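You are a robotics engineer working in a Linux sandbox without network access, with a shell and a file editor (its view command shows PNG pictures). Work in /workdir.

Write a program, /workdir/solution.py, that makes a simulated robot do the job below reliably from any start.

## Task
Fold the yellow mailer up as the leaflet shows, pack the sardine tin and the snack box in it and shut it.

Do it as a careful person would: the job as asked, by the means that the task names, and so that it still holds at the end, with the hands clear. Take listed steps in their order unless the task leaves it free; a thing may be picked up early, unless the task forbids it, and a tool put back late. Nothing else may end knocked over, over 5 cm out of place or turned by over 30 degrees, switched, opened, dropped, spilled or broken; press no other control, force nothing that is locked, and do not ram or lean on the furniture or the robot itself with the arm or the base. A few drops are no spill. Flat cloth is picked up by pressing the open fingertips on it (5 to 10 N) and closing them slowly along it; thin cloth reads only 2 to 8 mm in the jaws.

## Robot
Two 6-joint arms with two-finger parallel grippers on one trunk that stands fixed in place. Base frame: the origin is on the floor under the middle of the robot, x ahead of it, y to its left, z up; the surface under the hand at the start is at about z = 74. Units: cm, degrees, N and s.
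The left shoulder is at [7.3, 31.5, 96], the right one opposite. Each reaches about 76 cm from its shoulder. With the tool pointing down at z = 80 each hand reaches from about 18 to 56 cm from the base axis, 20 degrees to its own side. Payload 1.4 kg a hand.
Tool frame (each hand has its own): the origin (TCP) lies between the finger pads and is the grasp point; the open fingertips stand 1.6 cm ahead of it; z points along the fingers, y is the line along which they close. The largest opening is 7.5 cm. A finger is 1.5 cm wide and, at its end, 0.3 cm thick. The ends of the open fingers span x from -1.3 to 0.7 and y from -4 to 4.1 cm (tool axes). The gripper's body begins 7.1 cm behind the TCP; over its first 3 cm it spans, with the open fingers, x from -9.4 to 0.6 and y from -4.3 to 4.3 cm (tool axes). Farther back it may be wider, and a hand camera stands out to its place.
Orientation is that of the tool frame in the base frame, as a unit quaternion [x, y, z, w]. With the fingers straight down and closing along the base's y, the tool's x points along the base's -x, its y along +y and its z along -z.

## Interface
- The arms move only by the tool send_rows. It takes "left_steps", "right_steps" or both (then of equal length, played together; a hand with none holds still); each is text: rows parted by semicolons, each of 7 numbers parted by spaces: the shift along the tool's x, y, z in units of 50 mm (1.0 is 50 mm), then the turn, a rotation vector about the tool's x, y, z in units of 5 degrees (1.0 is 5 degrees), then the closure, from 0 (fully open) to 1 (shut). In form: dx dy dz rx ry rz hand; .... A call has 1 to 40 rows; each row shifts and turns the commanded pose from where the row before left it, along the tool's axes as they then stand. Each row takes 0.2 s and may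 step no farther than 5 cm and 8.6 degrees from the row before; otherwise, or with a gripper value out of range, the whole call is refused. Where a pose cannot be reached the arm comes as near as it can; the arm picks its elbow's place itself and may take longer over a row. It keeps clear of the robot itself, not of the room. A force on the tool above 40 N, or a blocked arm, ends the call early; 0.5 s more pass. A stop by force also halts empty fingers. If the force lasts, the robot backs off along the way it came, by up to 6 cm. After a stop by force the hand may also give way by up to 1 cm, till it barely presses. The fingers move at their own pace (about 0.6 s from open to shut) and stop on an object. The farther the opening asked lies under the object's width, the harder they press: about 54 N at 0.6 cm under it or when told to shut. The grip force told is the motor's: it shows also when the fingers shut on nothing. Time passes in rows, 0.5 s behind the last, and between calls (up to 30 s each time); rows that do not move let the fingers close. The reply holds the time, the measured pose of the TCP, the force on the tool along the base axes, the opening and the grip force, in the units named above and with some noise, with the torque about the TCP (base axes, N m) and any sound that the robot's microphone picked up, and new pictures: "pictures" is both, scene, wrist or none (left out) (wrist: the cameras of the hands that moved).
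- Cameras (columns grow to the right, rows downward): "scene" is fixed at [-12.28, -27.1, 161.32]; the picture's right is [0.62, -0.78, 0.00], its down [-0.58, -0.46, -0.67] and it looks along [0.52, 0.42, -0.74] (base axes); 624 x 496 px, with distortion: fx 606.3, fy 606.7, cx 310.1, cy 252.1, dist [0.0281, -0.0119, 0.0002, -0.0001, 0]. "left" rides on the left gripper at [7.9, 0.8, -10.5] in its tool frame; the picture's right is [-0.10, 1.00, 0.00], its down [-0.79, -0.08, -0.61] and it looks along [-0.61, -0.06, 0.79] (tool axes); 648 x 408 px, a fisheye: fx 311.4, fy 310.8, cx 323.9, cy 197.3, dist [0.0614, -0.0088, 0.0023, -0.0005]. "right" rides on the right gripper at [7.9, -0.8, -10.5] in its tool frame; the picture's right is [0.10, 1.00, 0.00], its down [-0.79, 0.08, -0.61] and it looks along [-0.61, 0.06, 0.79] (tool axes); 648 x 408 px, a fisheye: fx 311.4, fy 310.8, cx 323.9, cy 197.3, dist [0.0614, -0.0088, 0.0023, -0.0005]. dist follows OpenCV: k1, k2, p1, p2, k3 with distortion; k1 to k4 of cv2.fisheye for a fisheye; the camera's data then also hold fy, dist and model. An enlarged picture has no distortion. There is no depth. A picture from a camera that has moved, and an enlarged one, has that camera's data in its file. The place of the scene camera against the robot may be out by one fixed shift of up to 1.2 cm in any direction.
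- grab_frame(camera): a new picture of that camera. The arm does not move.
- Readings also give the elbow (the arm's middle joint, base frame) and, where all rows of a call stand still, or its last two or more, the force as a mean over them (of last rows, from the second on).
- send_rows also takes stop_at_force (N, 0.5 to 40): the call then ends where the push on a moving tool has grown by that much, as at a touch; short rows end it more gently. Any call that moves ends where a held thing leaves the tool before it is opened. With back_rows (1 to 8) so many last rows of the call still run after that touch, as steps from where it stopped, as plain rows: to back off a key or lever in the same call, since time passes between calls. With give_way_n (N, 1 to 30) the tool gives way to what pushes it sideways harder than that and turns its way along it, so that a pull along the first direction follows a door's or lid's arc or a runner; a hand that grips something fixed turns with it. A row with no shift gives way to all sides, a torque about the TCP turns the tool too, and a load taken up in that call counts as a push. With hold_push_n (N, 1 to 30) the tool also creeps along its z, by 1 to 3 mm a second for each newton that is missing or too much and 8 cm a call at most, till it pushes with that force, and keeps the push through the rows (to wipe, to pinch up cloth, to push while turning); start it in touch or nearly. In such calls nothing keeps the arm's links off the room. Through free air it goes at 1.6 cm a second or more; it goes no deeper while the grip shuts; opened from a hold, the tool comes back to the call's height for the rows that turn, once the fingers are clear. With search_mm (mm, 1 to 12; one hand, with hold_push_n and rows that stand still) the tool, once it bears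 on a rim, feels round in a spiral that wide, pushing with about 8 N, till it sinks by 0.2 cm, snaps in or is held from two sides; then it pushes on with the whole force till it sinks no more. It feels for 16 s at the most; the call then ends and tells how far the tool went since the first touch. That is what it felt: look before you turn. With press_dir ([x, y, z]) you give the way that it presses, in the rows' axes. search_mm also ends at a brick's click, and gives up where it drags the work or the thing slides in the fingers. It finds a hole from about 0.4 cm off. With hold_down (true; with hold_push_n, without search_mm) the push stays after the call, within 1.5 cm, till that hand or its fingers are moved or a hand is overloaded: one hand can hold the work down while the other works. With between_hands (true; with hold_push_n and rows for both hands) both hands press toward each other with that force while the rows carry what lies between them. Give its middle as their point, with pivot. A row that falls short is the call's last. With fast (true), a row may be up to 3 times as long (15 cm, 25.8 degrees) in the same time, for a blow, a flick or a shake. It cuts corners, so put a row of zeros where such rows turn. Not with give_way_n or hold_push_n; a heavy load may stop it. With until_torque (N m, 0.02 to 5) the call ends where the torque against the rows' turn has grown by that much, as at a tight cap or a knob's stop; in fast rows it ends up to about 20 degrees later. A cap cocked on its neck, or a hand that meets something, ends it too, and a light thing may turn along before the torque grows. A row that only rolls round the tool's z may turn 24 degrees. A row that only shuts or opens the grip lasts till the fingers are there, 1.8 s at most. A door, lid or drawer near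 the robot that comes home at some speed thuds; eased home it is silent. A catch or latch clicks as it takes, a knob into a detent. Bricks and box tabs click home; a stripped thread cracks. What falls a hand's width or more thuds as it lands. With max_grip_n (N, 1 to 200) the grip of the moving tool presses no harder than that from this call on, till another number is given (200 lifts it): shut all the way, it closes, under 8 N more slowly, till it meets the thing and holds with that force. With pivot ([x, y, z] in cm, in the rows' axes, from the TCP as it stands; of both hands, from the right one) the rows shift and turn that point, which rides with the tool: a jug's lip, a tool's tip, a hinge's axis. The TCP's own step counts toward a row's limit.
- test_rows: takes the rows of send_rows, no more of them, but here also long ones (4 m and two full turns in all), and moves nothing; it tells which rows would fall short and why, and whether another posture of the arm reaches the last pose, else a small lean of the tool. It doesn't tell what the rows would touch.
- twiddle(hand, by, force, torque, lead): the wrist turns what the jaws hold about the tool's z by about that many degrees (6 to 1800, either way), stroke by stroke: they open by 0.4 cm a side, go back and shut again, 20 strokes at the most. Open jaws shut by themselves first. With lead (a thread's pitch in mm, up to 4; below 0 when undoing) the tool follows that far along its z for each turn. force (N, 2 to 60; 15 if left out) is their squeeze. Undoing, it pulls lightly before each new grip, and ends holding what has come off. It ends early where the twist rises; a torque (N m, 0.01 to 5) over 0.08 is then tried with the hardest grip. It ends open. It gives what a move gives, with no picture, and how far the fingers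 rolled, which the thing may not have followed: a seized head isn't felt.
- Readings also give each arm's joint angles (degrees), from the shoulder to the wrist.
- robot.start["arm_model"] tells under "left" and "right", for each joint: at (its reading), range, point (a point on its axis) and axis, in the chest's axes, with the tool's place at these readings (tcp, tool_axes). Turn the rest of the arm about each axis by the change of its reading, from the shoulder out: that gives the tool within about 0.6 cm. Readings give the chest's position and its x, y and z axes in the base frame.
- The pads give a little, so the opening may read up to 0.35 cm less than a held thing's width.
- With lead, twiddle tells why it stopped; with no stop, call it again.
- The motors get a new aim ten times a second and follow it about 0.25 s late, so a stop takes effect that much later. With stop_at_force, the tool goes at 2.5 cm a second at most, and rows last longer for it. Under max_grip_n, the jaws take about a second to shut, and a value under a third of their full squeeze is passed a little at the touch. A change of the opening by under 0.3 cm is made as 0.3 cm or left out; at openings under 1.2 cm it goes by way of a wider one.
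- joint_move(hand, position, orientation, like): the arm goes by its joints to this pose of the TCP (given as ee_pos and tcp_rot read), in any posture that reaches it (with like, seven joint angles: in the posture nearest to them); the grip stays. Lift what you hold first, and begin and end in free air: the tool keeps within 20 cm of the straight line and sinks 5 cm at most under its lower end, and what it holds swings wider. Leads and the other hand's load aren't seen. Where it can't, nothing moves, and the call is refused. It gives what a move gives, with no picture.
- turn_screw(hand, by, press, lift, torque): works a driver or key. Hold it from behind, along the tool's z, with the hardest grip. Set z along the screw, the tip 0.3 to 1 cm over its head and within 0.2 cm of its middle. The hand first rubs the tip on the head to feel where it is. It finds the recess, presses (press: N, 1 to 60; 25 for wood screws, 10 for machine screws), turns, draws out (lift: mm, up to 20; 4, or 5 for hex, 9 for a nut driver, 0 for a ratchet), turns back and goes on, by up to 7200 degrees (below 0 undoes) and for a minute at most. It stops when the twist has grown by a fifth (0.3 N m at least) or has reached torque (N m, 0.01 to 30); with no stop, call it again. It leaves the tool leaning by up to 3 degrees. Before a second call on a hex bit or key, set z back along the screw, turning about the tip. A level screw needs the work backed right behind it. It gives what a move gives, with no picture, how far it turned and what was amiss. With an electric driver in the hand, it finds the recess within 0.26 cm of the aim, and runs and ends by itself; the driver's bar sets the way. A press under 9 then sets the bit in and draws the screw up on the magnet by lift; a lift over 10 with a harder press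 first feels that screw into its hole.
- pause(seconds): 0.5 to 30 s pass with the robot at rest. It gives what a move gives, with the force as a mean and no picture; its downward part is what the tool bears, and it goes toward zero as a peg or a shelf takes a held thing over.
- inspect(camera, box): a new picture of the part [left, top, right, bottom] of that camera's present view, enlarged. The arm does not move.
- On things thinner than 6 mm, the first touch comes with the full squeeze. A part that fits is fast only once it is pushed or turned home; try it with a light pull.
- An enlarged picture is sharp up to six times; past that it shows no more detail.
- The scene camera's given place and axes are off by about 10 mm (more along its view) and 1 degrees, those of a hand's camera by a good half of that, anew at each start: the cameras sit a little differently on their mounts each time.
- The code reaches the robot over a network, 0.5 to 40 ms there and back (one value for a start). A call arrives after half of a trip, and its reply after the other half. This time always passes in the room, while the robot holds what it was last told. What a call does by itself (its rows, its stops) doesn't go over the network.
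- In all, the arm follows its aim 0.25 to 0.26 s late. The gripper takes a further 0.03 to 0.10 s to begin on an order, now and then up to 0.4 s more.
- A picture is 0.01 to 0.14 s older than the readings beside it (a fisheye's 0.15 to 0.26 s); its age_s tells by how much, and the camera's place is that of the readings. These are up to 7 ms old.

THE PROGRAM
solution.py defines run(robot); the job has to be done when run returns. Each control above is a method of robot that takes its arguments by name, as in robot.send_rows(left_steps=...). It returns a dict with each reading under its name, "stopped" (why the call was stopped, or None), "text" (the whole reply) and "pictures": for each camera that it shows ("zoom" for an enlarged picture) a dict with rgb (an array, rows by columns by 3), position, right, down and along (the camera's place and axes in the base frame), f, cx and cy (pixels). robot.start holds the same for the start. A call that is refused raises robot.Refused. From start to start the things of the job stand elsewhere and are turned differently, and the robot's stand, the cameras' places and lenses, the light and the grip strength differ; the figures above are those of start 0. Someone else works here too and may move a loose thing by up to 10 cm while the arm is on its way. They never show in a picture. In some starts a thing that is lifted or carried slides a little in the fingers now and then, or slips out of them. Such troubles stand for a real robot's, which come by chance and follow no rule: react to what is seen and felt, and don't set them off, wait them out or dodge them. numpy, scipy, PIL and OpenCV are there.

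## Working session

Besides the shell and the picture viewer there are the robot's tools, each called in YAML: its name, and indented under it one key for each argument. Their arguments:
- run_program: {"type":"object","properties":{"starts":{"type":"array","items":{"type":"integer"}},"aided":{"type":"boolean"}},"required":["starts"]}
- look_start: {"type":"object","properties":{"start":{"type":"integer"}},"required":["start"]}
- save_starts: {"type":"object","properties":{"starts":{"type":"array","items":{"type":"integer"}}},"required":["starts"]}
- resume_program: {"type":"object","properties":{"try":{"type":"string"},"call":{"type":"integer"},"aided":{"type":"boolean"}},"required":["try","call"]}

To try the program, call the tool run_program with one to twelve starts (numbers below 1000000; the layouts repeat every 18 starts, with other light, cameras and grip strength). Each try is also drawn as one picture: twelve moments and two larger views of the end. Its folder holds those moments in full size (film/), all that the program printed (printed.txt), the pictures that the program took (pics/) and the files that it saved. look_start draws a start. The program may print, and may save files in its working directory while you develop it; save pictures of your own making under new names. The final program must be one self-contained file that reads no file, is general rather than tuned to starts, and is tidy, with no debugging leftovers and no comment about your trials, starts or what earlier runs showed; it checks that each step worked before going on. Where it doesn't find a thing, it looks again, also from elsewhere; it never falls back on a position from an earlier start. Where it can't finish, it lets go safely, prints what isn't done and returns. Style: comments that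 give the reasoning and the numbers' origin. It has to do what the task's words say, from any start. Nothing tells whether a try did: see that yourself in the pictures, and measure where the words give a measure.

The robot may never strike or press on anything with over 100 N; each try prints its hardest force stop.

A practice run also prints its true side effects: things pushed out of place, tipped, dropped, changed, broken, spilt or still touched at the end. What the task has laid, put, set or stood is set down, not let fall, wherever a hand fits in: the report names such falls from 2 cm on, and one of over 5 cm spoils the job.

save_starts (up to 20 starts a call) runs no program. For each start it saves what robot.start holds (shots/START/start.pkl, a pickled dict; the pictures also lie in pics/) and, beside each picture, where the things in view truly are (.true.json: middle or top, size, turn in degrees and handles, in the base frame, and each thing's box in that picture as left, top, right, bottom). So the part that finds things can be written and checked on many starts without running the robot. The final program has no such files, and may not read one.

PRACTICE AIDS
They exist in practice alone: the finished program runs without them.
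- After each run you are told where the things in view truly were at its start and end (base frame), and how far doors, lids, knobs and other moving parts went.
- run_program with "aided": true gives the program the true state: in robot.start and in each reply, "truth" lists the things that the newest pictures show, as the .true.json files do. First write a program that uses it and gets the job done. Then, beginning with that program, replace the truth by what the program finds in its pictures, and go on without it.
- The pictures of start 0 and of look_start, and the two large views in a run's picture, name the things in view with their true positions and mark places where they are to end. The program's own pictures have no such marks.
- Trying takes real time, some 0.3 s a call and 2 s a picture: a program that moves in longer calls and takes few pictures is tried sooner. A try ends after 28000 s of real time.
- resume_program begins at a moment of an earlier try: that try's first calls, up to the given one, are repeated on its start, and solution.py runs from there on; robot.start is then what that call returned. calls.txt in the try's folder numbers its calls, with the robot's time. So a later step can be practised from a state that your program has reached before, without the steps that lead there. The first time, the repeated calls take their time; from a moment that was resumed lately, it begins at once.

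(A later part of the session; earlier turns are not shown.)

```bash
cd /workdir && sed -n 380,730p src/p5_job.py; cat dev/h.py dev/lg dev/sm dev/py dev/vw.py dev/ed.py dev/exp.py
```

```text
        self.angles.update(zip(creases, (48, 55, 35)))          # as it springs back unless it is locked
        # The front wall leans out a little: from 91 degrees on, its edge lies under the side's top.
        self.move(self.placed({arm: ways[0], self.holder: self.held(87)}), step=1, turn=2)
        for w in ways[1:]:
            self.go(arm, w, step=1.5)
        self.reach(arm, side_grip(3.2, 1.2, 9.3, press=3), step=0.7, within=0.5, tries=2)
        self.lock_side(arm)
        self.locked = True
        self.jaws(arm, 3)
        self.go(arm, side_grip(3, 9).moved(pose([-2.5, 0, 0])))
        self.angles.update({f"{arm.name} {name}": 90 for name in ("front ear", "back ear", "outer", "top", "inner")}, back=88.5)
        self.reach(self.holder, self.held())
        self.follow()
        self.travel(arm, beside())

    def lock_side(self, arm):
        """The jaws fold the wall double. Then a light grip guides it while the palm presses its tabs into their slots."""
        def press(*forces):
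            for force in forces:
                self.go(arm, side_grip(None, 0.8, press=force, pt=PALM), step=0.3, still=2)
            self.go(arm, side_grip(None, 1.6), step=0.5)

        clicks = self.clicks
        for front, grip, hardest in ((87, 10, 23), (84, 7, 25), (89, 7, 27), (86, 5, 27)):
            self.go(self.holder, self.held(front))
            self.go(arm, side_grip(0, 1.2), still=2, max_grip_n=200)
            if not 0.65 < arm.opening < 1.05:
                raise Trouble(f"the {arm.name} wall doesn't fold double")
            self.jaws(arm, 0, grip)
            press(10, 17, hardest)
            if self.clicks > clicks:        # the tabs hold it now; without the pads' friction it goes right home
                self.jaws(arm, 1.8)
                return press(12, 21)
        raise Trouble(f"the {arm.name} tabs don't click")

    def fold_wing(self, arm):
        self.hold_for(arm, 40.5, -2 * arm.sign)
        self.locate(arm, "lid")
        aside = way([2, 22, 12], across(65), 5)
        self.travel(arm, [beside(), aside])
        ways = [wing_push(*row) for row in WING_PUSH]
        self.reach(arm, ways[0])
        self.go(arm, ways[1:], step=1.5)
        self.go(arm, wing_pinch(3.2), step=1, still=1)
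        self.jaws(arm, 1.7, 20)
        self.wait(4)
        self.go(arm, [wing_push(*row[:4]) for row in WING_PUSH[:4:-1]] + [wing_push(60, 5, 0.6, 7.5), aside], step=1.5, max_grip_n=200)
        self.angles[arm.name + " wing"] = 93
        self.follow()
        self.travel(arm, beside())
        self.locate(arm, arm.name + " wing")
        self.require(arm.name + " wing", 75)

    def place_backstop(self, arm):
        self.travel(arm, [beside(), way([10, 19, 8], slanted(20), 0), backstop().moved(pose([3, 14, 1])), backstop().moved(pose([2, 0, 0.5]))])
        self.reach(arm, backstop(), step=1)

    def remove_backstop(self, arm):
        self.travel(arm, [backstop().moved(pose([2, 0, 0.5])), backstop().moved(pose([3, 14, 1])), way([10, 19, 8], slanted(20)), beside()])

    def fold_tuck(self, arm):
        if self.holder:
            self.carry(41, -2.5, -4)
            self.let_go()
        self.place_backstop(self.other(arm))
        self.locate(arm, "lid", "tuck")
        self.travel(arm, [tuck_grip(0, 4, 7).moved(pose([-5, 3, 0])), tuck_grip(0, 4, 5)])
        self.reach(arm, tuck_grip(0, 4))
        self.jaws(arm, 0, 30)
        if not 0.1 < arm.opening < 0.5:
            raise Trouble("the tuck flap is not between the fingers")
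        self.go(arm, [tuck_grip(angle) for angle in (20, 40, 60, 80)], turn=4)
        self.wait(3)
        self.go(arm, [tuck_grip(angle).but(torque=[0, 0, 0]) for angle in (60, 44)], turn=4)
        self.jaws(arm, 3)
        self.go(arm, tuck_grip(44, 3, 9).but(torque=[0, 0, 0]))
        self.angles["tuck"] = 41

    def shut(self, arm):
        prop = self.other(arm)
        if length(self.where(prop) - [6.9, 1.2 * prop.sign, 3.1]) > 3:      # an earlier attempt was broken off
            self.locate(arm, "lid", "tuck")
            self.rest(arm)
            self.place_backstop(prop)
        if self.angles["lid"] < 72:
            self.tuck_in(arm, prop)
        self.reach(arm, lid_press(0, 12))
        for press in (6, 14):
            self.go(arm, lid_press(press), step=1, still=2)
        height = self.where(arm)[2]
        self.go(arm, lid_press(0, 9))
        self.remove_backstop(prop)
        if height > 7.3:            # a shut lid's top is 6.6 cm high
            raise Trouble("the lid doesn't go down")
        # With its flap outside, it would spring back to about 55 degrees.
        self.angles.update(lid=90, tuck=90)
        self.locate(arm, "lid")
        self.require("lid", 79)

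    def tuck_in(self, arm, prop):
        lid, tuck = (np.clip(self.angles[name], *span) for name, span in (("lid", (0, 55)), ("tuck", (41, 80))))
        rows = [(max(lid, a), b, *rest) for a, b, *rest in CORNER if b > tuck]
        up = rows[0][2] + 15
        self.travel(arm, [way([-3, 8, 26], slanted(45, 25, -30), 7.5), corner_pinch(lid, tuck, up, off=3)])
        self.reach(arm, corner_pinch(lid, tuck, up, off=1))
        box, propped = self.box, self.where(prop)[0]
        self.angles.update(lid=50, tuck=60)         # as they spring back if this goes wrong
        for w in [corner_pinch(*row) for row in rows] + [lid_drive(*row) for row in DRIVE]:
            self.box = box @ pose([apply(inv(box) @ prop.true(), TIP)[0] - propped, 0, 0])
            self.settle(self.placed({arm: w, prop: backstop(max(0, w.force[0])).moved(inv(self.box) @ box)}),
                        tries=2, within=0.45, gain=0.6, step=1, turn=4)
        # The front fingertip may be caught behind the rim, so the hand comes off before it presses the lid home.
        arm.trim = np.zeros(6)
        self.move({arm: arm.aim.but(force=[0, 0, 0]).moved(pose([0, 0, 4]))}, step=1)

    # ---- the goods

    def hunt(self, item, views=()):
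        """Finds the item in these pictures, or else by looking round, first where it was last."""
        found = [f for f in (find_item(view, item) for view in views) if f]
        last = 0 if item.frame is None else item.frame[1, 3]
        for y in sorted((sign * y for y in LOOKOUTS for sign in (1, -1)), key=lambda y: abs(y - 7 * np.sign(y) - last)):
            if not found:
                found = [f for f in (find_item(view, item) for view in (self.look_out(y), self.look_from_scene())) if f]
        if not found:
            raise Trouble(f"the {item.name} is not to be seen")
        item.frame = min(found, key=lambda f: f[1])[0]

    def awkward(self, arm, ways):
        """Infinite if a pose is out of reach or at the robot's body; else the more the hand may hit, the higher."""
        corners = np.concatenate([apply(w.T, HAND_CORNERS) for w in ways])
        margin = min(arm.margin(w) for w in ways)
        if margin < 4 or (corners[:, 0] + 9 * (np.abs(corners[:, 1]) > 42)).min() < 17.5:
            return np.inf
        low = corners[corners[:, 2] < TABLE + 12]
        return 10 / margin + (1 - map_coordinates(self.free, [low[:, 0] - MAP_X[0], low[:, 1] - MAP_Y[0]], order=1)).sum()

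    def slide(self, item):
        """An item that no hand can take is drawn nearer by the fingertips."""
        top = item.frame[:3, 3] + [0, 0, 2]
        arm = self.left if top[1] > 0 else self.right
        shift = np.array([46, 24 * arm.sign, top[2]]) - top
        shift *= min(1, 14 / length(shift))
        choices = []
        for lean in (0, 20, 42):
            for roll in (0, 45, -45, 90, -90):
                touch = way(top, self.viewpoint(arm, top, -lean, 0, 0, 0).T[:3, :3] @ rot(z=roll), 2.2)
                choices.append([touch.moved(pose(d)) for d in ([0, 0, 7], [0, 0, 0.7], [0, 0, 0], shift, shift + [0, 0, 7])])
        ways = min(choices, key=lambda ways: self.awkward(arm, ways))
        if self.awkward(arm, ways) == np.inf:
            raise Trouble(f"the {item.name} is out of reach")
        self.fly(arm, ways[0])
        seen = find_item(self.look(arm), item, expected=True)
        if seen and length(seen[0][:2, 3] - top[:2]) > 1:
            item.frame = seen[0]
            return
        self.settle({arm: ways[1]})
        self.move({arm: ways[2].but(force=[0, 0, -4])}, step=0.2)
        self.move({arm: ways[3].but(force=[0, 0, -4])}, step=1)
        self.move({arm: [ways[3], ways[4]]})
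        item.frame = pose(shift) @ item.frame
        self.hunt(item, [self.look(arm)])

    def pick(self, item):
        """Takes the item by its long sides and gives the arm and its lean, or None if it has to try again."""
        def grasp(turn, lean, back):
            """Drawn back, the hand also stands off to its camera's side, which brings the item to the picture's middle."""
            w = way([0, 0, 0.55 + 0.6 * sind(lean)], rot(z=turn) @ along(0, -lean), 7.5).moved(item.frame)
            return w.but(T=w.T @ pose([np.interp(back, [3.5, 5.5, 11], [0, 1.5, 3]), 0, -back]))

        cost, arm, turn, lean = min(((self.awkward(arm, [grasp(turn, lean, back) for back in (0, 11)]) + abs(lean - 15) / 30 - arm.sign,
                                      arm, turn, lean) for arm in self.arms for turn in (0, 180) for lean in (0, 15, 30, 42)),
                                    key=lambda choice: choice[0])
        if cost == np.inf:
            return self.slide(item)
        self.rest(self.other(arm))
        for back in (11, 5.5):          # it may have been moved while the arm was on its way
            self.fly(arm, grasp(turn, lean, back))
            seen = find_item(self.look(arm), item, expected=True)
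            if not seen:
                self.rest(arm)
                return self.hunt(item, [self.look(arm)])
            change = inv(item.frame) @ seen[0]
            item.frame = seen[0] @ flat(0, 0, 180 * (change[0, 0] < 0), 0)
            if length(change[:2, 3]) > 3 or abs(change[0, 1]) > sind(12):
                return None
        self.settle({arm: grasp(turn, lean, 3.5)})
        self.settle({arm: grasp(turn, lean, 0)}, step=1.5)
        self.jaws(arm, 0, item.grip)
        if abs(arm.opening - item.width + 0.1) < 0.4:
            return arm, lean
        self.release(arm, 7.5)

    def release(self, arm, gap):
        self.jaws(arm, gap)
        up = arm.aim.but(force=[0, 0, 0]).moved(pose([0, 0, 8]))
        self.move({arm: up if arm.margin(up) > 4 else up.but(T=arm.aim.T @ pose([0, 0, -8]))})

    def deliver(self, item, route):
        """Carries the item along route(arm, lean) and sets it down at its end. Gives the arm that did."""
        held = next(filter(None, (self.pick(item) for _ in range(8))), None)
        if not held:
            raise Trouble(f"the {item.name} can't be got hold of")
        arm, (*path, down) = held[0], route(*held)
        try:
            self.move({arm: [arm.aim.moved(pose([0, 0, CARRY]))] + path}, step=2.5, turn=5)
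            self.settle({arm: path[-1]})
            self.settle({arm: down.moved(pose([0, 0, 1.1]))}, step=1.5)
            self.move({arm: down.but(force=[0, 0, -2])}, step=0.4, still=1)
            if arm.opening < item.width - 0.6:
                raise Trouble(f"the {item.name} has slipped out")
        except Trouble:
            if arm.opening > item.width - 0.6:      # still held: it is set down on whatever is under it
                with suppress(Trouble):
                    self.move({arm: arm.aim.moved(pose([0, 0, TABLE + 0.5 - arm.aim.point[2]]))}, step=0.5, stop_at_force=6)
            raise
        finally:
            item.frame = flat(*arm.aim.point[:2], heading(arm.aim.T))
            self.release(arm, item.width + 0.7)
        return arm

    def park(self, item, y):
        """The left hand lays it on the free bench to the far left. What it can't reach is first put in the middle."""
        def bare(x):
            return self.free[int(x - 7 - MAP_X[0]):int(x + 11 - MAP_X[0]), int(y - 5 - MAP_Y[0]):int(y + 6 - MAP_Y[0])].mean()

        def route(arm, lean):
            x = max(range(30, 41), key=lambda x: bare(x) - 0.002 * abs(x - 33))
            points = [(36, 25, CARRY), (x, 38, CARRY), (x, y, CARRY), (x, y, 0)] if arm is self.left else [(38, -2, CARRY), (38, -2, 0.1)]
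            return [way([px, py, TABLE + 0.3 + z], along(0, -lean)) for px, py, z in points]

        for _ in range(3):
            if self.deliver(item, route) is self.left:
                return
        raise Trouble(f"the {item.name} stays in the way")

    def pack(self, item, level):
        def route(arm, lean):
            places = (-3, 30, CARRY), (-2.5, 19, 9), (-2, 0, 9), (0, 0, 9), (0, 0, level + 0.3)
            return self.placed({arm: [way(place, across(lean, -4)) for place in places]})[arm]

        def packed():
            """Whether its colour covers 15 square cm inside the walls; lying free, it shows 30 to 45."""
            view = self.locate(self.left, "lid")
            cells = [[x, y, level + 2] for x in np.arange(-5.5, 6, 0.5) for y in np.arange(-9, 9.5, 0.5)]
            self.shown = view.at(getattr(view, item.colour) > 0.33, apply(self.box, cells)).sum() / 4
            return self.shown > 15

        if self.holder:
            self.carry(40, -3, 0)
            self.let_go()
        self.rest(self.right)
        if not packed():
            self.rest(self.left)
            arm = self.deliver(item, route)
            self.travel(arm, [way([-4, 0, 13], across(20, -4)), beside()])
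            self.rest(self.right)
            if not packed():
                raise Trouble(f"the {item.name} is not in the mailer")

    # ---- all in order

    def measure_room(self):
        """How far the bench is free: ahead, to the left and to the right."""
        cells = np.stack(np.meshgrid(MAP_X, MAP_Y, indexing="ij"), -1)
        bare = seen = 0
        for view in self.views:         # the steeper a view, the more it counts
            weight = 1 / (1 + (length(cells - view.camera[:2, 3]) / (view.camera[2, 3] - TABLE)) ** 2)
            bare, seen = bare + weight * view.from_above(view.green), seen + weight * view.from_above(~(view.dark | view.yellow))
        free = (bare > 0.65 * seen) | (cv2.dilate(footprint(self.box).astype(np.uint8), np.ones((5, 5))) > 0)
        for item in self.items:
            free |= length(cells - item.frame[:2, 3]) < 8.5
        free = cv2.morphologyEx(free.astype(np.float32), cv2.MORPH_CLOSE, np.ones((3, 3)))
        self.free = cv2.blur(cv2.morphologyEx(free, cv2.MORPH_OPEN, np.ones((7, 7))), (3, 3))      # narrow gaps don't count
        ahead = self.free[:, np.abs(MAP_Y) < 24].mean(1)
        aside = self.free[(MAP_X > 42) & (MAP_X < 58)].mean(0)
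        self.room = {"far": min(MAP_X[(MAP_X > 56) & (ahead < 0.93)], default=MAP_X[-1]),
                     "left": min(MAP_Y[(MAP_Y > 20) & (aside < 0.85)], default=MAP_Y[-1]),
                     "right": max(MAP_Y[(MAP_Y < -20) & (aside < 0.5)], default=MAP_Y[0])}

    def prepare(self):
        self.search()
        self.survey(FIRST_VIEWS)
        for item in self.items:
            self.hunt(item, self.views[::-1])
        self.measure_room()

    def turn_blank(self):
        """Turned so, the front wall can be tipped up across the left arm's plane, well clear of the robot."""
        self.rest(*self.arms)
        self.bring(40, -2, 50)
        self.survey(SECOND_VIEWS)

    def steps(self):
        left, right, (tin, snack) = self.left, self.right, self.items
        return [("find the things", self.prepare), ("lay the sardine tin aside", self.park, tin, 47),
                ("lay the snack box aside", self.park, snack, 58), ("turn the blank", self.turn_blank),
                ("raise the front wall", self.raise_front_wall),
                ("crease the back wall", self.break_back_crease), ("raise the back wall", self.raise_back_wall),
                ("fold in the right ears", self.fold_ears, right), ("lock the right wall", self.roll_side, right),
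                ("fold in the left ears", self.fold_ears, left), ("lock the left wall", self.roll_side, left),
                ("pack the sardine tin", self.pack, tin, CARD), ("pack the snack box", self.pack, snack, CARD + 2),
                ("fold in the right wing", self.fold_wing, right), ("fold in the left wing", self.fold_wing, left),
                ("fold in the tuck flap", self.fold_tuck, left), ("shut the lid", self.shut, left)]

    def withdraw(self, arm):
        """From wherever a step broke off: the push ends, the jaws let go, and the hand backs out along its fingers."""
        if arm.opening > arm.aim.gap + 0.15:
            self.jaws(arm, min(7.5, arm.opening + 1.5))
        arm.trim, here = np.zeros(6), Way(arm.true(), arm.aim.gap)
        for back in (12, 8, 4, 0) if here.point[2] < TABLE + 19 else ():
            with suppress(Trouble):
                self.move({arm: here.but(T=pose([0, 0, back / 3]) @ here.T @ pose([0, 0, -back]))}, step=1.5, max_grip_n=200)
                break
        with suppress(Trouble):
            self.rest(arm)

    def attempt(self, what, step, *arguments):
        for _ in range(5):
            try:
                step(*arguments)
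                return True
            except Trouble as trouble:
                print(f"Trying to {what}: {trouble}.")
                if self.holder and not 0.1 < self.holder.opening < 0.5:
                    self.holder = None
                for arm in self.arms:
                    if arm is not self.holder:
                        self.withdraw(arm)
        return False

    def run(self):
        steps = self.steps()
        while steps and self.attempt(*steps[0]):
            steps.pop(0)
        for arm in self.arms:
            self.withdraw(arm)
        print("Not done: " + ", ".join(what for what, *_ in steps) if steps else "The mailer is packed and shut.")


def run(robot):
    Job(robot).run()
"""harness: logging, truth, save/resume"""
import sol,pickle,sys,time,os
from sol import *
np.set_printoptions(suppress=True,precision=2,linewidth=220)
AB={'front wall':'FW','back wall':'BW','lid':'L','tuck flap':'T'}
for s_ in('left','right'):
    for n_,k_ in(('front ear','FE'),('back ear','BE'),('outer wall','O'),('wall top','P'),('inner wall','I'),('lid wing','W')): AB[f'{s_} {n_}']=s_[0]+k_
class Dev(Job):
    quiet=False
    def __init__(s,robot,load=None):
        s.f=open('log.txt','w');s.n=0;s.truth={};s.now={};s.note(robot.start);s.start=int(os.getcwd().split('start')[-1])
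        if load:
            s.robot,s.reply,s.clicks=robot,robot.start,0
            vars(s).update(pickle.load(open(f'/workdir/runs/{load[0]:03d}_start{s.start}/{load[1]}.state','rb')));s.note(robot.start)
            for a in s.arms: a.update(robot.start)
        else: super().__init__(robot)
    def save(s,name):
        pickle.dump({k:v for k,v in {**vars(s),'views':[]}.items() if k not in('robot','reply','f','start')},open(f'{name}.state','wb'));s.log('SAVED',name,s.n)
    def run(s,first=0,last=99):
        for i,(name,f,*a) in enumerate(s.steps()):
            if first<=i<=last:
                s.save(i)
                if not s.attempt(name,f,*a): s.log('GAVE UP',name);break
                if 'pack' in name: s.log('SHOWN',round(s.shown))
        else: s.save(min(last,i)+1);s.log('DONE')
        if last==99:
            for a in s.arms: s.withdraw(a)
            s.look_from_scene();s.log('END',' '.join(f"{AB.get(n,n)}{t['now']:.0f}" for n,t in sorted(s.truth.items()) if 'now' in t and abs(t['now']-90)>2.5),'t',round(s.reply['time']))
    def attempt(s,name,f,*a):
        def g(*a):
            try: f(*a)
            except Trouble as e:
                import traceback;s.log('TROUBLE',name,'|',str(e)[:110],[f'{t.name}:{t.lineno}' for t in traceback.extract_tb(e.__traceback__)[1:3]]);raise
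        return super().attempt(name,g,*a)
    def log(s,*a): print(*a,file=s.f,flush=True)
    def note(s,r):
        if 'truth' in r: s.now={t['name'].replace('yellow mailer ',''):t for t in r['truth']};s.truth.update(s.now)
    def call(s,control,**k):
        r=super().call(control,**k);s.n+=1;s.note(r)
        x=[l for l in r['text'].split('\n') if l and not l.startswith(('time','left_','right_','chest','left joints','right joints','stops so far','stopped in','picture','taken','left:','right:','scene:','zoom:'))]
        s.extra=getattr(s,'extra',[])+([r['stopped']] if r.get('stopped') else [])+[l[:150] for l in x];return r
    def truebox(s):
        t=s.truth['yellow mailer'];return s.gauge@flat(*t['centre'][:2],t['yaw']+90)
    def state(s):
        o=' '.join(f"{AB.get(n,n)}{t['now']:.0f}" for n,t in sorted(s.now.items()) if 'now' in t and abs(t['now'])>1.5 and not(n[0] in'lr' and n!='lid' and abs(t['now']-90)<2.6))
        t=s.now.get('yellow mailer')
        if t and s.box is not None:
            D=inv(s.box)@s.truebox();o+=f" dM({D[0,3]:.1f},{D[1,3]:.1f},{heading(D):.0f})"+(f"t{t['tilt']}" if t['tilt'] else '')
        for n in('sardine tin','snack box'):
            if n in s.now:
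                c=np.array(s.now[n]['centre']);k='_'+n
                if length(c-getattr(s,k,c*0))>1: o+=f" {n[:3]}{c.round(1).tolist()},{s.now[n]['yaw']:.0f}";setattr(s,k,c)
        return o
    def move(s,plan,**k):
        try: return super().move(plan,**k)
        finally:
            f=sys._getframe(1)
            while f.f_code.co_name in('go','fly','travel','move','settle','jaws','reach'): f=f.f_back
            if f.f_code.co_name!='look': s.show(f'{f.f_code.co_name}:{f.f_lineno}',plan)
    def jaws(s,arm,*a):
        super().jaws(arm,*a);s.show('jaws',[arm])
    def show(s,tag,arms=()):
        o='';B=s.box if s.box is not None else np.eye(4)
        for a in arms:
            p=apply(inv(B)@a.true(),a.aim.pt);e=p-apply(inv(B),a.aim.point);F=B[:3,:3].T@s.reply[a.name+'_force']
            o+=f" {a.name[0].upper()}({p[0]:.1f},{p[1]:.1f},{p[2]:.1f})"+(f"e({e[0]:.1f},{e[1]:.1f},{e[2]:.1f})" if length(e)>.35 else '')+(f"F({F[0]:.0f},{F[1]:.0f},{F[2]:.0f})" if length(F)>5 else '')+f" o{a.opening}"
        s.log(f"#{s.n} {tag} t{s.reply['time']:.0f}{o} | {s.state()}",*s.extra);s.extra=[]
    def look(s,arm):
        v=super().look(arm);pickle.dump(dict(lens=v.lens,camera=v.camera,box=s.box,truth=s.truth,q=arm.q,angles=s.angles,gauge=s.gauge,tag=sys._getframe(1).f_code.co_name),open(f'v{s.n:03d}_{arm.name[0]}.pkl','wb'));return v
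    def snap(s,name,c=(0,0,3),half=25):
        v=s.look_from_scene();p=apply(s.box,c);u=v.project(p);k=half*v.lens['f']/length(p-v.camera[:3,3])
        r=s.call('inspect',camera='scene',box=[int(b) for b in(max(0,u[0]-k),max(0,u[1]-k*.8),min(624,u[0]+k),min(496,u[1]+k*.8))]);cv2.imwrite(f's{s.n:03d}_{name}.png',r['pictures']['zoom']['rgb'][:,:,::-1])
    def cam(s,arm,name):
        v=s.look(arm);cv2.imwrite(f's{s.n:03d}_{name}.png',v.lens['rgb'][:,:,::-1]);return v
    def trueangles(s):
        M={'front wall':'front','back wall':'back','lid':'lid','tuck flap':'tuck'}
        for a in('left','right'):
            for n,k in(('front ear',)*2,('back ear',)*2,('outer wall','outer'),('wall top','top'),('inner wall','inner'),('lid wing','wing')): M[f'{a} {n}']=f'{a} {k}'
        return {M[n]:t['now'] for n,t in s.truth.items() if n in M}
    cheat=False;gauge=np.eye(4)
    def measure(s,view,loose):
        b0=s.box;A0=dict(s.angles);r=super().measure(view,loose)
        if 'yellow mailer' not in s.truth: return r
        T=s.trueangles();D=inv(s.truebox())@s.box;D0=inv(s.truebox())@b0
        s.log(f"  MEASURE err({D[0,3]:.2f},{D[1,3]:.2f},{heading(D):.1f}) prior({D0[0,3]:.1f},{D0[1,3]:.1f},{heading(D0):.0f})",*[f"{n} {A0[n]:.0f}>{s.angles[n]:.1f}/{T.get(n,-99):.1f}" for n in loose],s.fit.count,round(s.fit.share,2),'' if r else 'REJECTED')
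        if s.cheat:
            if length(D[:2,3])>.8 or abs(heading(D))>3: s.box=s.truebox();s.log('  CHEAT box')
            for n in loose:
                if n in T and abs(T[n]-s.angles[n])>4: s.angles[n]=T[n];s.log('  CHEAT',n)
        return r
    def survey(s,v):
        t=time.process_time();super().survey(v);s.gauge=np.eye(4);D=inv(s.truebox())@s.box if s.truth else np.eye(4)
        s.log('SURVEY',[sum(v.arm is a and bool(v.blank) for v in s.views) for a in s.arms],'rms',calibrate.rms.round(2),'err',D[:2,3],round(heading(D),1),'cpu',round(time.process_time()-t))
        if s.truth: s.gauge=s.box@inv(s.truebox())@s.gauge
    def measure_room(s):
        super().measure_room();s.log('ROOM',{k:int(v) for k,v in s.room.items()});pickle.dump(([(v.lens,v.camera) for v in s.views],s.box,s.items,s.truth,s.free),open('room.pkl','wb'))
#!/bin/bash
# lg try start [from-call [to-call]]
f=$(ls -d /workdir/runs/$(printf %03d $1)_start$2)/log.txt
awk -v a=${3:-0} -v b=${4:-99999} '/^#/{n=substr($1,2)+0} n>=a&&n<=b' $f | grep -vE '^#[0-9]+ (survey|rest):' | grep -vE '^\s+(~|\^|File "solution|try:)' | cut -c1-${W:-190}
#!/bin/bash
# summary: only notable lines.  sm try start...
t=$1;shift
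for s in "$@"; do echo "== $s"; /workdir/dev/lg $t $s | grep -v '^#\|^SAVED' | python3 -c "
import sys,re
for l in sys.stdin:
    m=re.match(r'  MEASURE err\((.*?),(.*?),(.*?)\)',l)
    if m and 'REJ' not in l:
        e=[abs(float(x)) for x in m.groups()];A=[(float(a),float(b)) for a,b in re.findall(r'>(-?[\d.]+)/(-?[\d.]+)',l)]
        if max(e[:2])<.6 and e[2]<2.2 and all(abs(a-b)<4 or min(a,b)>78 and abs(a-b)<9 for a,b in A): continue
    print(l.rstrip()[:150])
"; done
#!/bin/bash
/workdir/dev/build.sh; PYTHONPATH=$PYTHONPATH:/workdir/dev exec python3 "$@"
import sys,glob,pickle,os;sys.path.insert(0,'/workdir/dev')
from sol import *
np.set_printoptions(suppress=True,precision=2,linewidth=220)
def mkview(l,c):
    v=View(l);v.camera=c;return v
def load(f):
    d=pickle.load(open(f,'rb'));d['view']=mkview(d['lens'],d['camera']);t=d['truth'].get('yellow mailer')
    d['true']=d.get('gauge',np.eye(4))@flat(*t['centre'][:2],t['yaw']+90) if t else None;d['name']=f.split('/')[-2][:3]+f.split('/')[-2][9:]+os.path.basename(f)[:-4];return d
def draw(v,frame=None,angles={},col=(255,0,255),im=None):
    if im is None: im=np.ascontiguousarray(v.lens['rgb'][:,:,::-1]).copy()
    if frame is not None:
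        F=panel_frames(angles);p,q,_=outline(F,apply(inv(frame),v.camera[:3,3]))
        for u in v.project(apply(frame,np.einsum('nij,nj->ni',F[p,:3,:3],q)+F[p,:3,3])): cv2.circle(im,tuple(np.round(u*8).astype(int)),8,col,-1,cv2.LINE_AA,3)
    return im
def mont(ims,names,cols=3,w=500,out='/tmp/v.png'):
    o=[]
    for im,n in zip(ims,names):
        im=cv2.resize(im,(w,int(w*ims[0].shape[0]/ims[0].shape[1])),interpolation=cv2.INTER_AREA);cv2.putText(im,n,(4,14),0,.45,(255,255,255),2);cv2.putText(im,n,(4,14),0,.45,(200,0,0),1);o.append(im)
    while len(o)%cols: o.append(o[0]*0)
    cv2.imwrite(out,np.vstack([np.hstack(o[i:i+cols]) for i in range(0,len(o),cols)]))
def sub(f,a,b,n=1):
    s=open(f).read();assert s.count(a)>=1,(f,a[:60]);open(f,'w').write(s.replace(a,b,n))
def between(f,a,b,new):
    s=open(f).read();i=s.index(a);j=s.index(b,i) if b else len(s);open(f,'w').write(s[:i]+new+s[j:])
J='/workdir/src/p5_job.py';V='/workdir/src/p3_vision.py';B='/workdir/src/p1_base.py';W='/workdir/src/p4_ways.py'
from h import *
def run(robot):
    Dev(robot).run()
```

```bash
cd /workdir && grep -n SAVED runs/075_start19/log.txt runs/075_start23/log.txt | tr '\n' ' '; echo; dev/lg 75 19 620 720
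```

```text
runs/075_start19/log.txt:1:SAVED 0 0 runs/075_start19/log.txt:19:SAVED 1 41 runs/075_start19/log.txt:35:SAVED 2 61 runs/075_start19/log.txt:73:SAVED 3 117 runs/075_start19/log.txt:127:SAVED 4 196 runs/075_start19/log.txt:169:SAVED 5 245 runs/075_start19/log.txt:231:SAVED 6 313 runs/075_start19/log.txt:253:SAVED 7 337 runs/075_start19/log.txt:276:SAVED 8 361 runs/075_start19/log.txt:316:SAVED 9 401 runs/075_start19/log.txt:349:SAVED 10 437 runs/075_start19/log.txt:385:SAVED 11 472 runs/075_start19/log.txt:422:SAVED 12 514 runs/075_start19/log.txt:448:SAVED 13 545 runs/075_start19/log.txt:474:SAVED 14 575 runs/075_start19/log.txt:506:SAVED 15 612 runs/075_start19/log.txt:530:SAVED 16 638 runs/075_start23/log.txt:1:SAVED 0 0 runs/075_start23/log.txt:19:SAVED 1 41 runs/075_start23/log.txt:41:SAVED 2 76 runs/075_start23/log.txt:84:SAVED 3 132 runs/075_start23/log.txt:160:SAVED 4 234 runs/075_start23/log.txt:201:SAVED 5 284 runs/075_start23/log.txt:261:SAVED 6 350 runs/075_start23/log.txt:282:SAVED 7 373 runs/075_start23/log.txt:303:SAVED 8 395 runs/075_start23/log.txt:378:SAVED 9 471 runs/075_start23/log.txt:411:SAVED 10 507 runs/075_start23/log.txt:446:SAVED 11 541 runs/075_start23/log.txt:481:SAVED 12 581 runs/075_start23/log.txt:506:SAVED 13 611 runs/075_start23/log.txt:531:SAVED 14 640 runs/075_start23/log.txt:561:SAVED 15 675 runs/075_start23/log.txt:581:SAVED 16 697 runs/075_start23/log.txt:618:SAVED 17 734 
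#620 let_go:1070 t878 R(-6.0,-11.8,11.9)e(0.2,0.4,0.4) o2.81 | FW90 rW95 dM(-0.4,0.1,2)
#621 place_backstop:1278 t883 R(8.4,-1.4,3.2)e(-0.5,-0.2,-0.4)F(-6,-0,3) o0.0 | BW90 FW90 rW95 dM(-0.4,0.1,2)
#622 place_backstop:1279 t884 R(6.7,-1.6,2.8)e(-0.2,-0.4,-0.3) o0.0 | BW90 FW90 rW95 dM(-0.4,0.1,2)
#623 place_backstop:1279 t885 R(6.6,-1.4,2.9)e(-0.3,-0.2,-0.2)F(-5,-2,3) o0.0 | BW90 FW90 rW95 dM(-0.4,0.1,2)
#624 place_backstop:1279 t886 R(6.9,-1.1,3.1) o0.0 | BW90 FW90 rW95 dM(-0.4,0.1,2)
#625 locate:980 t887 L(-5.3,8.2,19.9)e(0.3,-0.0,-0.3) o7.49 | BW90 FW90 rW95 dM(-0.4,0.1,2)
  MEASURE err(0.04,-0.00,0.1) prior(0.4,-0.1,-2) lid 1>1.8/0.1 tuck 0>5.6/-0.3 135 0.7 
#628 fold_tuck:1290 t893 L(6.4,9.3,24.5)F(-8,1,-1) o4.0 | BW90 FW90 rW95 dM(-0.0,0.0,-0)
#629 fold_tuck:1291 t894 L(6.4,5.2,21.4)F(7,-1,-0) o4.0 | BW90 FW90 rW95 dM(-0.0,0.0,-0)
#630 fold_tuck:1291 t895 L(6.3,5.2,21.4) o4.0 | BW90 FW90 rW95 dM(-0.0,0.0,-0)
#631 fold_tuck:1291 t895 L(6.3,5.3,21.5) o4.0 | BW90 FW90 rW95 dM(-0.0,0.0,-0)
#633 jaws t899 L(6.4,5.3,21.6) o0.22 | BW90 FW90 rW95 dM(-0.0,0.0,-0)
#634 fold_tuck:1295 t903 L(2.5,5.2,19.0)e(-0.6,-0.1,0.0)F(-2,0,5) o0.25 | BW90 FW90 L5 rW95 T74 dM(0.5,0.0,-2)
#636 fold_tuck:1297 t909 L(3.9,5.2,20.9) o0.22 | BW90 FW90 L2 rW95 T41 dM(0.3,-0.1,-1)
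#637 jaws t910 L(3.9,5.2,21.0) o3.02 | BW90 FW90 L2 rW95 T40 dM(0.3,-0.1,-1)
#638 fold_tuck:1299 t911 L(0.4,12.6,24.7) o3.02 | BW90 FW90 L2 rW95 dM(0.3,-0.1,-1)
SAVED 16 638
#639 tuck_in:1327 t917 L(5.8,-3.2,23.2)F(-6,6,-4) o7.49 | BW90 FW90 L2 rW95 T40 dM(0.3,-0.1,-1)
#640 tuck_in:1328 t917 L(4.3,-3.1,21.4)e(-0.0,-0.1,-0.4)F(4,-4,2) o7.49 | BW90 FW90 L2 rW95 T40 dM(0.3,-0.1,-1)
#641 tuck_in:1328 t918 L(4.3,-3.2,21.8) o7.49 | BW90 FW90 L2 rW95 T40 dM(0.3,-0.1,-1)
#642 tuck_in:1328 t919 L(4.0,-2.8,21.9) o7.49 | BW90 FW90 L2 rW95 T40 dM(0.3,-0.1,-1)
#643 tuck_in:1333 t921 L(1.7,-2.8,20.4)e(0.4,0.2,-0.1) o7.16 R(7.2,-1.3,3.3)e(0.3,-0.1,0.2) o0.0 | BW91 FW90 L9 rW95 T47 dM(0.3,-0.1,-1)
#644 tuck_in:1333 t921 L(1.5,-2.8,20.3) o7.16 R(7.0,-1.1,3.2) o0.0 | BW91 FW90 L10 rW95 T48 dM(0.3,-0.1,-1)
#645 tuck_in:1333 t923 L(-1.0,-2.8,18.7)e(0.2,0.2,-0.4) o7.16 R(7.2,-1.1,3.1) o0.0 | BW91 FW90 L22 rW95 T51 dM(0.4,-0.1,-1)
#646 tuck_in:1333 t924 L(-3.2,-2.8,17.1)e(-0.1,0.2,-0.4) o6.88 R(7.3,-1.1,3.1) o0.0 | BW91 FW90 L33 rW95 T51 dM(0.5,-0.1,-1)
#647 tuck_in:1333 t925 L(-3.2,-2.8,17.1)e(-0.1,0.2,-0.4) o6.88 R(7.3,-1.3,3.0) o0.0 | BW91 FW90 L33 rW95 T50 dM(0.5,-0.1,-1)
#648 tuck_in:1333 t927 L(-4.3,-2.7,15.7) o6.55 R(7.0,-1.2,3.0) o0.0 | BW91 FW90 L39 rW95 T53 dM(0.4,-0.2,-1)
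#649 tuck_in:1333 t928 L(-5.0,-2.6,14.0)e(-0.4,0.4,-0.2)F(-3,1,5) o6.08 R(7.3,-1.1,3.0) o0.0 | BW91 FW90 L46 rW95 T57 dM(0.6,-0.2,-1)
#650 tuck_in:1333 t928 L(-5.0,-2.6,14.0)e(-0.5,0.4,-0.2) o6.08 R(7.3,-1.2,3.0) o0.0 | BW91 FW90 L46 rW95 T58 dM(0.5,-0.2,-1)
#651 tuck_in:1333 t930 L(-5.1,-2.9,12.9)e(-0.8,0.1,0.1)F(-8,6,2) o5.44 R(7.4,-1.2,3.0) o0.0 | BW91 FW90 L50 rW95 T66 dM(0.6,-0.3,-0)
#652 tuck_in:1333 t930 L(-5.2,-2.9,12.7)e(-0.9,0.1,-0.1)F(-7,4,2) o5.44 R(7.4,-1.2,3.0) o0.0 | BW91 FW90 L50 rW95 T67 dM(0.6,-0.3,-0)
#653 tuck_in:1333 t931 L(-5.3,-2.9,11.4)e(-1.0,0.1,-0.3)F(1,-4,5) o4.97 R(7.3,-1.2,3.0) o0.0 | BW91 FW90 L54 rW95 T82 dM(0.4,-0.3,-0)
#654 tuck_in:1333 t932 L(-5.2,-2.9,11.3)e(-0.9,0.1,-0.3)F(-1,-3,4) o4.97 R(7.3,-1.2,3.0) o0.0 | BW91 FW90 L54 rW95 T85 dM(0.4,-0.3,-0)
#655 tuck_in:1333 t933 L(-4.9,-3.0,10.1)e(-0.2,0.0,-0.3) o4.97 R(7.8,-1.4,3.1)e(0.5,-0.2,0.0)F(8,-0,-2) o0.0 | BW91 FW90 L59 rW95 T90 dM(0.9,-0.5,-0) sar[41.0, -2.8, 75.3],86
#656 tuck_in:1333 t934 L(-4.8,-3.0,10.2) o4.97 R(7.8,-1.4,3.1)e(0.6,-0.2,0.0)F(5,0,-1) o0.0 | BW90 FW90 L59 rW95 T90 dM(0.9,-0.5,-0)
#657 tuck_in:1333 t934 L(-5.3,-3.0,9.3) o5.29 R(7.3,-1.3,3.1)e(0.6,-0.1,0.0)F(6,-1,-1) o0.0 | BW91 FW90 L63 rW95 T94 dM(0.4,-0.5,-0)
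#658 tuck_in:1333 t935 L(-5.3,-3.0,9.3) o5.29 R(7.3,-1.3,3.1)e(0.6,-0.1,0.0)F(7,1,-2) o0.0 | BW91 FW90 L63 rW95 T96 dM(0.4,-0.5,-0)
#659 tuck_in:1333 t937 L(-5.6,-3.1,8.3)e(-0.4,-0.1,0.2)F(-5,-0,4) o5.65 R(7.1,-1.4,3.1)e(0.4,-0.2,-0.0)F(5,-1,-1) o0.0 | BW91 FW91 L67 rW95 T95 dM(0.3,-0.6,-0)
#660 tuck_in:1333 t937 L(-5.6,-3.1,8.2)e(-0.4,-0.1,0.1)F(-5,-0,4) o5.65 R(7.2,-1.4,3.2)e(0.5,-0.2,0.1)F(7,-2,-2) o0.0 | BW91 FW91 L68 rW95 T95 dM(0.3,-0.6,-0)
#661 tuck_in:1333 t939 L(-5.9,-3.1,7.5)e(-0.4,-0.1,0.3)F(-7,2,5) o6.08 R(7.3,-1.4,3.1)e(0.5,-0.2,0.0)F(8,-1,-0) o0.0 | BW91 FW91 L71 rW95 T93 dM(0.3,-0.6,-0)
#662 tuck_in:1333 t939 L(-6.0,-3.0,7.1)e(-0.5,-0.0,-0.0)F(-8,1,5) o6.12 R(7.3,-1.4,3.1)e(0.5,-0.2,0.0)F(7,-2,-0) o0.0 | BW91 FW91 L73 rW95 T91 dM(0.3,-0.6,-0)
#663 tuck_in:1333 t940 L(-5.8,-3.0,7.0)F(-11,4,4) o6.08 R(7.4,-1.4,3.2)e(0.6,-0.2,0.1) o0.0 | BW90 FW91 L74 rW95 T90 dM(0.4,-0.6,-0)
#664 tuck_in:1333 t941 L(-5.8,-3.1,7.0)F(-7,2,5) o6.12 R(7.4,-1.3,3.1)e(0.6,-0.1,0.0)F(6,-1,-1) o0.0 | BW90 FW91 L74 rW95 T90 dM(0.4,-0.6,-0)
#665 tuck_in:1333 t942 L(-6.0,-3.1,6.9)F(-8,1,5) o6.44 R(7.2,-1.3,3.1)e(0.6,-0.1,0.0)F(7,-1,-1) o0.0 | BW91 FW91 L78 rW95 T83 dM(0.3,-0.6,-0)
#666 tuck_in:1333 t943 L(-6.1,-3.1,6.7)F(-8,1,5) o6.44 R(7.2,-1.3,3.1)e(0.5,-0.1,-0.0)F(5,-2,2) o0.0 | BW91 FW91 L81 rW95 T80 dM(0.3,-0.6,-0)
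#667 tuck_in:1333 t944 L(-6.3,-3.1,6.4)e(0.5,-0.1,-0.2)F(-5,-0,5) o7.16 R(7.1,-1.2,3.1)F(9,-2,0) o0.0 | BW91 FW91 L84 rW95 T70 dM(0.2,-0.5,-0)
#668 tuck_in:1333 t945 L(-6.5,-3.1,6.4)e(0.3,-0.1,-0.2)F(-6,1,3) o7.16 R(6.9,-1.2,3.1)F(9,1,-3) o0.0 | BW91 FW91 L84 rW95 T68 dM(-0.0,-0.5,-0)
#669 tuck_in:1333 t945 L(-6.3,-3.1,6.4)e(0.7,-0.1,0.1) o7.49 R(7.1,-1.1,3.1)F(6,-0,-0) o0.0 | BW91 FW91 L85 rW95 T64 dM(0.2,-0.4,1)
#670 tuck_in:1333 t946 L(-6.3,-3.1,6.3)e(0.7,-0.1,0.0)F(-3,-1,5) o7.49 R(7.1,-1.1,3.1)F(7,-1,2) o0.0 | BW91 FW91 L85 rW95 T63 dM(0.2,-0.4,1)
#671 tuck_in:1337 t948 L(-7.4,-2.9,9.8)e(-0.4,0.1,-0.5)F(4,-4,-1) o7.49 | BW91 FW91 L71 rW95 T57 dM(-1.6,-0.2,1) sar[38.4, -2.4, 75.3],87 sna[38.5, -1.9, 77.3],-92
#672 shut:1310 t949 L(-5.0,-0.1,11.8)e(-1.5,-0.1,-0.2)F(1,-4,3) o2.05 | BW90 FW91 L65 rW95 T54 dM(-1.7,0.1,1)
#673 shut:1310 t949 L(-4.9,0.1,11.9)e(-1.4,0.1,-0.1)F(-7,3,0) o2.05 | BW90 FW91 L64 rW95 T54 dM(-1.7,0.1,1)
#674 shut:1310 t950 L(-4.9,0.2,11.9)e(-1.4,0.2,-0.1)F(-11,5,2) o2.09 | BW90 FW91 L64 rW95 T54 dM(-1.6,0.1,1)
#675 shut:1312 t952 L(-3.7,1.0,6.9)e(-0.2,1.0,0.3)F(-3,-2,12) o2.09 | BW91 FW91 L87 rW95 T40 dM(-1.4,0.3,-2)
#676 shut:1312 t953 L(-3.7,0.9,6.8)e(-0.2,0.9,0.2)F(-4,-1,20) o2.09 | BW91 FW91 L87 rW95 T36 dM(-1.4,0.3,-2)
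#677 shut:1314 t954 L(-1.3,0.6,8.6)e(2.2,0.6,-0.4) o2.02 | BW91 FW91 L76 rW95 T42 dM(-1.6,0.3,-3)
#678 remove_backstop:1282 t959 R(-2.1,-27.2,13.8) o2.99 | BW91 FW91 L69 rW95 T42 dM(-1.7,0.3,-3)
#679 locate:980 t960 L(-5.2,8.4,20.0) o7.49 | FW91 L54 rW95 T42 dM(-2.3,0.4,-3)
  MEASURE err(0.47,0.10,0.0) prior(2.3,-0.3,3) lid 90>56.7/53.5 60 0.44 
TROUBLE shut the lid | the lid crease is bent by only 57 degrees ['shut:1321', 'require:990']
#683 withdraw:1536 t968 R(-1.9,-33.2,28.0) o2.99 | rW95 dM(-0.5,-0.1,-0)
#685 locate:980 t972 L(-5.6,8.0,19.8)e(0.2,-0.0,-0.5)F(-4,3,-2) o7.49 | BW91 FW91 L54 rW95 T42 dM(-0.5,-0.1,-0)
  MEASURE err(0.08,0.00,-0.2) prior(0.5,0.1,0) lid 57>57.4/53.5 tuck 90>40.6/42.5 131 0.82 
#689 place_backstop:1278 t980 R(8.7,-1.4,3.6) o0.0 | BW91 FW91 L54 rW95 dM(-0.1,-0.0,0)
#690 place_backstop:1279 t981 R(6.7,-1.5,2.8)e(-0.2,-0.3,-0.3)F(5,-0,-4) o0.0 | BW91 FW91 L53 rW95 dM(-0.1,-0.0,0)
#691 place_backstop:1279 t982 R(6.7,-1.4,2.9)e(-0.2,-0.2,-0.2) o0.0 | BW91 FW91 L53 rW95 dM(-0.1,-0.0,0)
#692 place_backstop:1279 t983 R(6.9,-1.3,3.1) o0.0 | BW91 FW91 L53 rW95 dM(-0.1,-0.0,0)
#693 tuck_in:1327 t989 L(-7.6,-3.0,15.5)e(-0.1,-0.0,-0.6) o7.49 | BW91 FW91 L53 rW95 T42 dM(-0.1,-0.0,0)
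#694 tuck_in:1328 t989 L(-7.5,-2.9,13.5)e(-0.2,0.1,-0.7) o7.49 | BW91 FW91 L54 rW95 T45 dM(-0.1,-0.0,0)
#695 tuck_in:1328 t990 L(-7.4,-3.1,13.9) o7.49 | BW91 FW91 L54 rW95 T45 dM(-0.1,-0.0,0)
#696 tuck_in:1328 t991 L(-7.4,-2.9,13.6)e(-0.1,0.1,-0.5) o7.49 | BW91 FW91 L54 rW95 T45 dM(-0.1,-0.0,0)
#697 tuck_in:1333 t993 L(-7.3,-2.6,12.6)e(-0.1,0.4,-0.3) o7.2 R(6.9,-1.2,3.2) o0.0 | BW91 FW91 L56 rW95 T50 dM(-0.1,-0.0,0)
#698 tuck_in:1333 t994 L(-7.3,-2.5,12.6)e(-0.1,0.5,-0.3) o7.2 R(7.0,-1.1,3.2) o0.0 | BW91 FW91 L56 rW95 T50 dM(-0.1,-0.0,0)
#699 tuck_in:1333 t995 L(-7.2,-2.3,12.6)e(-0.1,0.7,-0.0) o7.2 R(6.9,-1.1,3.2) o0.0 | BW91 FW91 L56 rW95 T50 dM(-0.1,-0.0,0)
#700 tuck_in:1333 t996 L(-7.3,-2.6,12.7)e(-0.1,0.4,0.1) o7.2 R(7.0,-1.1,3.2) o0.0 | BW91 FW91 L56 rW95 T50 dM(-0.1,-0.0,0)
#701 tuck_in:1333 t997 L(-7.1,-2.7,12.2)e(-0.1,0.3,-0.0) o6.91 R(6.9,-1.2,3.2) o0.0 | BW91 FW91 L57 rW95 T51 dM(-0.1,-0.0,0)
#702 tuck_in:1333 t999 L(-6.8,-2.6,12.0)e(0.0,0.4,0.3) o6.59 R(6.7,-1.2,3.1) o0.0 | BW91 FW91 L58 rW95 T53 dM(-0.1,-0.0,0)
#703 tuck_in:1333 t999 L(-6.8,-2.6,11.7)e(-0.0,0.4,-0.0) o6.59 R(6.7,-1.2,3.0) o0.0 | BW91 FW91 L59 rW95 T54 dM(-0.1,-0.0,0)
#704 tuck_in:1333 t1001 L(-6.1,-2.9,11.2) o6.01 R(7.0,-1.2,3.0) o0.0 | BW91 FW91 L62 rW95 T57 dM(0.1,-0.0,0)
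#705 tuck_in:1333 t1002 L(-6.0,-2.9,10.3)e(-0.5,0.1,0.1) o5.44 R(7.0,-1.2,3.0) o0.0 | BW91 FW91 L66 rW95 T63 dM(0.1,-0.0,0)
#706 tuck_in:1333 t1003 L(-6.1,-2.9,10.2)e(-0.6,0.1,-0.0) o5.44 R(7.0,-1.2,3.0) o0.0 | BW90 FW91 L66 rW95 T64 dM(0.1,-0.0,0)
#707 tuck_in:1333 t1004 L(-6.0,-2.9,9.6)e(-1.0,0.1,-0.4)F(-6,2,1) o4.97 R(7.1,-1.2,3.0) o0.0 | BW90 FW91 L69 rW95 T70 dM(0.2,-0.1,0)
#708 tuck_in:1333 t1005 L(-5.9,-2.9,9.6)e(-1.0,0.1,-0.4)F(-7,2,1) o5.0 R(7.1,-1.2,3.0) o0.0 | BW90 FW91 L69 rW95 T72 dM(0.2,-0.1,0)
#709 tuck_in:1333 t1005 L(-5.6,-2.7,9.6)e(-0.8,0.3,-0.3)F(-9,4,1) o4.97 R(7.5,-1.3,3.1)e(0.6,-0.1,-0.0) o0.0 | BW90 FW91 L69 rW95 T73 dM(0.5,-0.0,-1)
#710 tuck_in:1333 t1006 L(-5.5,-2.7,9.6)e(-0.7,0.3,-0.3)F(-6,2,3) o5.0 R(7.5,-1.3,3.0)e(0.7,-0.1,-0.1)F(9,1,-4) o0.0 | BW90 FW91 L69 rW95 T75 dM(0.5,-0.0,-1)
#711 tuck_in:1333 t1007 L(-5.9,-2.8,9.3)e(-0.9,0.2,0.0)F(-10,3,4) o5.33 R(7.0,-1.4,3.0)e(0.7,-0.2,-0.1) o0.0 | BW90 FW91 L73 rW95 T72 dM(0.1,-0.0,-1)
#712 tuck_in:1333 t1008 L(-5.9,-2.8,9.0)e(-1.0,0.2,-0.3)F(-10,5,2) o5.36 R(7.0,-1.4,2.9)e(0.8,-0.2,-0.2)F(7,-1,0) o0.0 | BW90 FW91 L75 rW95 T72 dM(0.1,-0.0,-1)
#713 tuck_in:1333 t1008 L(-6.4,-2.9,7.5)e(-1.2,0.1,-0.7) o5.36 R(7.0,-1.3,2.9)e(0.8,-0.1,-0.2)F(7,-0,-2) o0.0 | BW90 FW91 L82 rW95 T72 dM(0.1,-0.0,-1)
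#714 tuck_in:1333 t1009 L(-6.5,-2.8,7.4)e(-1.3,0.2,-0.7)F(-7,-1,2) o5.36 R(7.1,-1.3,3.0)e(0.9,-0.1,-0.1)F(11,0,-5) o0.0 | BW90 FW91 L82 rW95 T72 dM(-0.0,-0.0,-2)
#715 tuck_in:1333 t1010 L(-6.7,-2.9,6.9)e(-1.1,0.1,-0.3)F(-8,1,2) o6.16 R(6.9,-1.3,2.9)e(0.9,-0.1,-0.2)F(8,-0,-1) o0.0 | BW90 FW91 L84 rW95 T70 dM(-0.2,-0.1,-1)
#716 tuck_in:1333 t1011 L(-6.7,-2.8,6.8)e(-1.2,0.2,-0.3)F(-11,2,2) o6.16 R(7.0,-1.4,2.8)e(1.0,-0.2,-0.3)F(8,0,-2) o0.0 | BW90 FW91 L84 rW95 T70 dM(-0.2,-0.1,-1)
#717 tuck_in:1333 t1012 L(-6.6,-3.0,6.9)e(-1.0,0.0,-0.1)F(-6,-1,3) o6.16 R(7.0,-1.4,2.8)e(1.0,-0.2,-0.3)F(6,1,-2) o0.0 | BW90 FW91 L84 rW95 T70 dM(-0.1,-0.1,-1)
#718 tuck_in:1333 t1013 L(-6.6,-2.9,6.8)e(-1.0,0.1,-0.2)F(-11,1,5) o6.16 R(7.0,-1.3,2.9)e(1.0,-0.1,-0.2)F(8,0,-3) o0.0 | BW91 FW91 L84 rW95 T70 dM(-0.1,-0.1,-1)
#719 tuck_in:1333 t1014 L(-6.8,-2.9,6.8)e(-0.6,0.1,-0.1)F(-12,1,4) o6.16 R(6.9,-1.3,2.8)e(1.0,-0.1,-0.3)F(8,0,-2) o0.0 | BW91 FW91 L84 rW95 T70 dM(-0.2,-0.1,-1)
#720 tuck_in:1333 t1015 L(-6.8,-2.9,6.8)e(-0.6,0.1,-0.1)F(-10,-0,5) o6.16 R(6.8,-1.4,2.8)e(0.9,-0.2,-0.3)F(9,0,-2) o0.0 | BW91 FW91 L84 rW95 T70 dM(-0.2,-0.1,-1)
```

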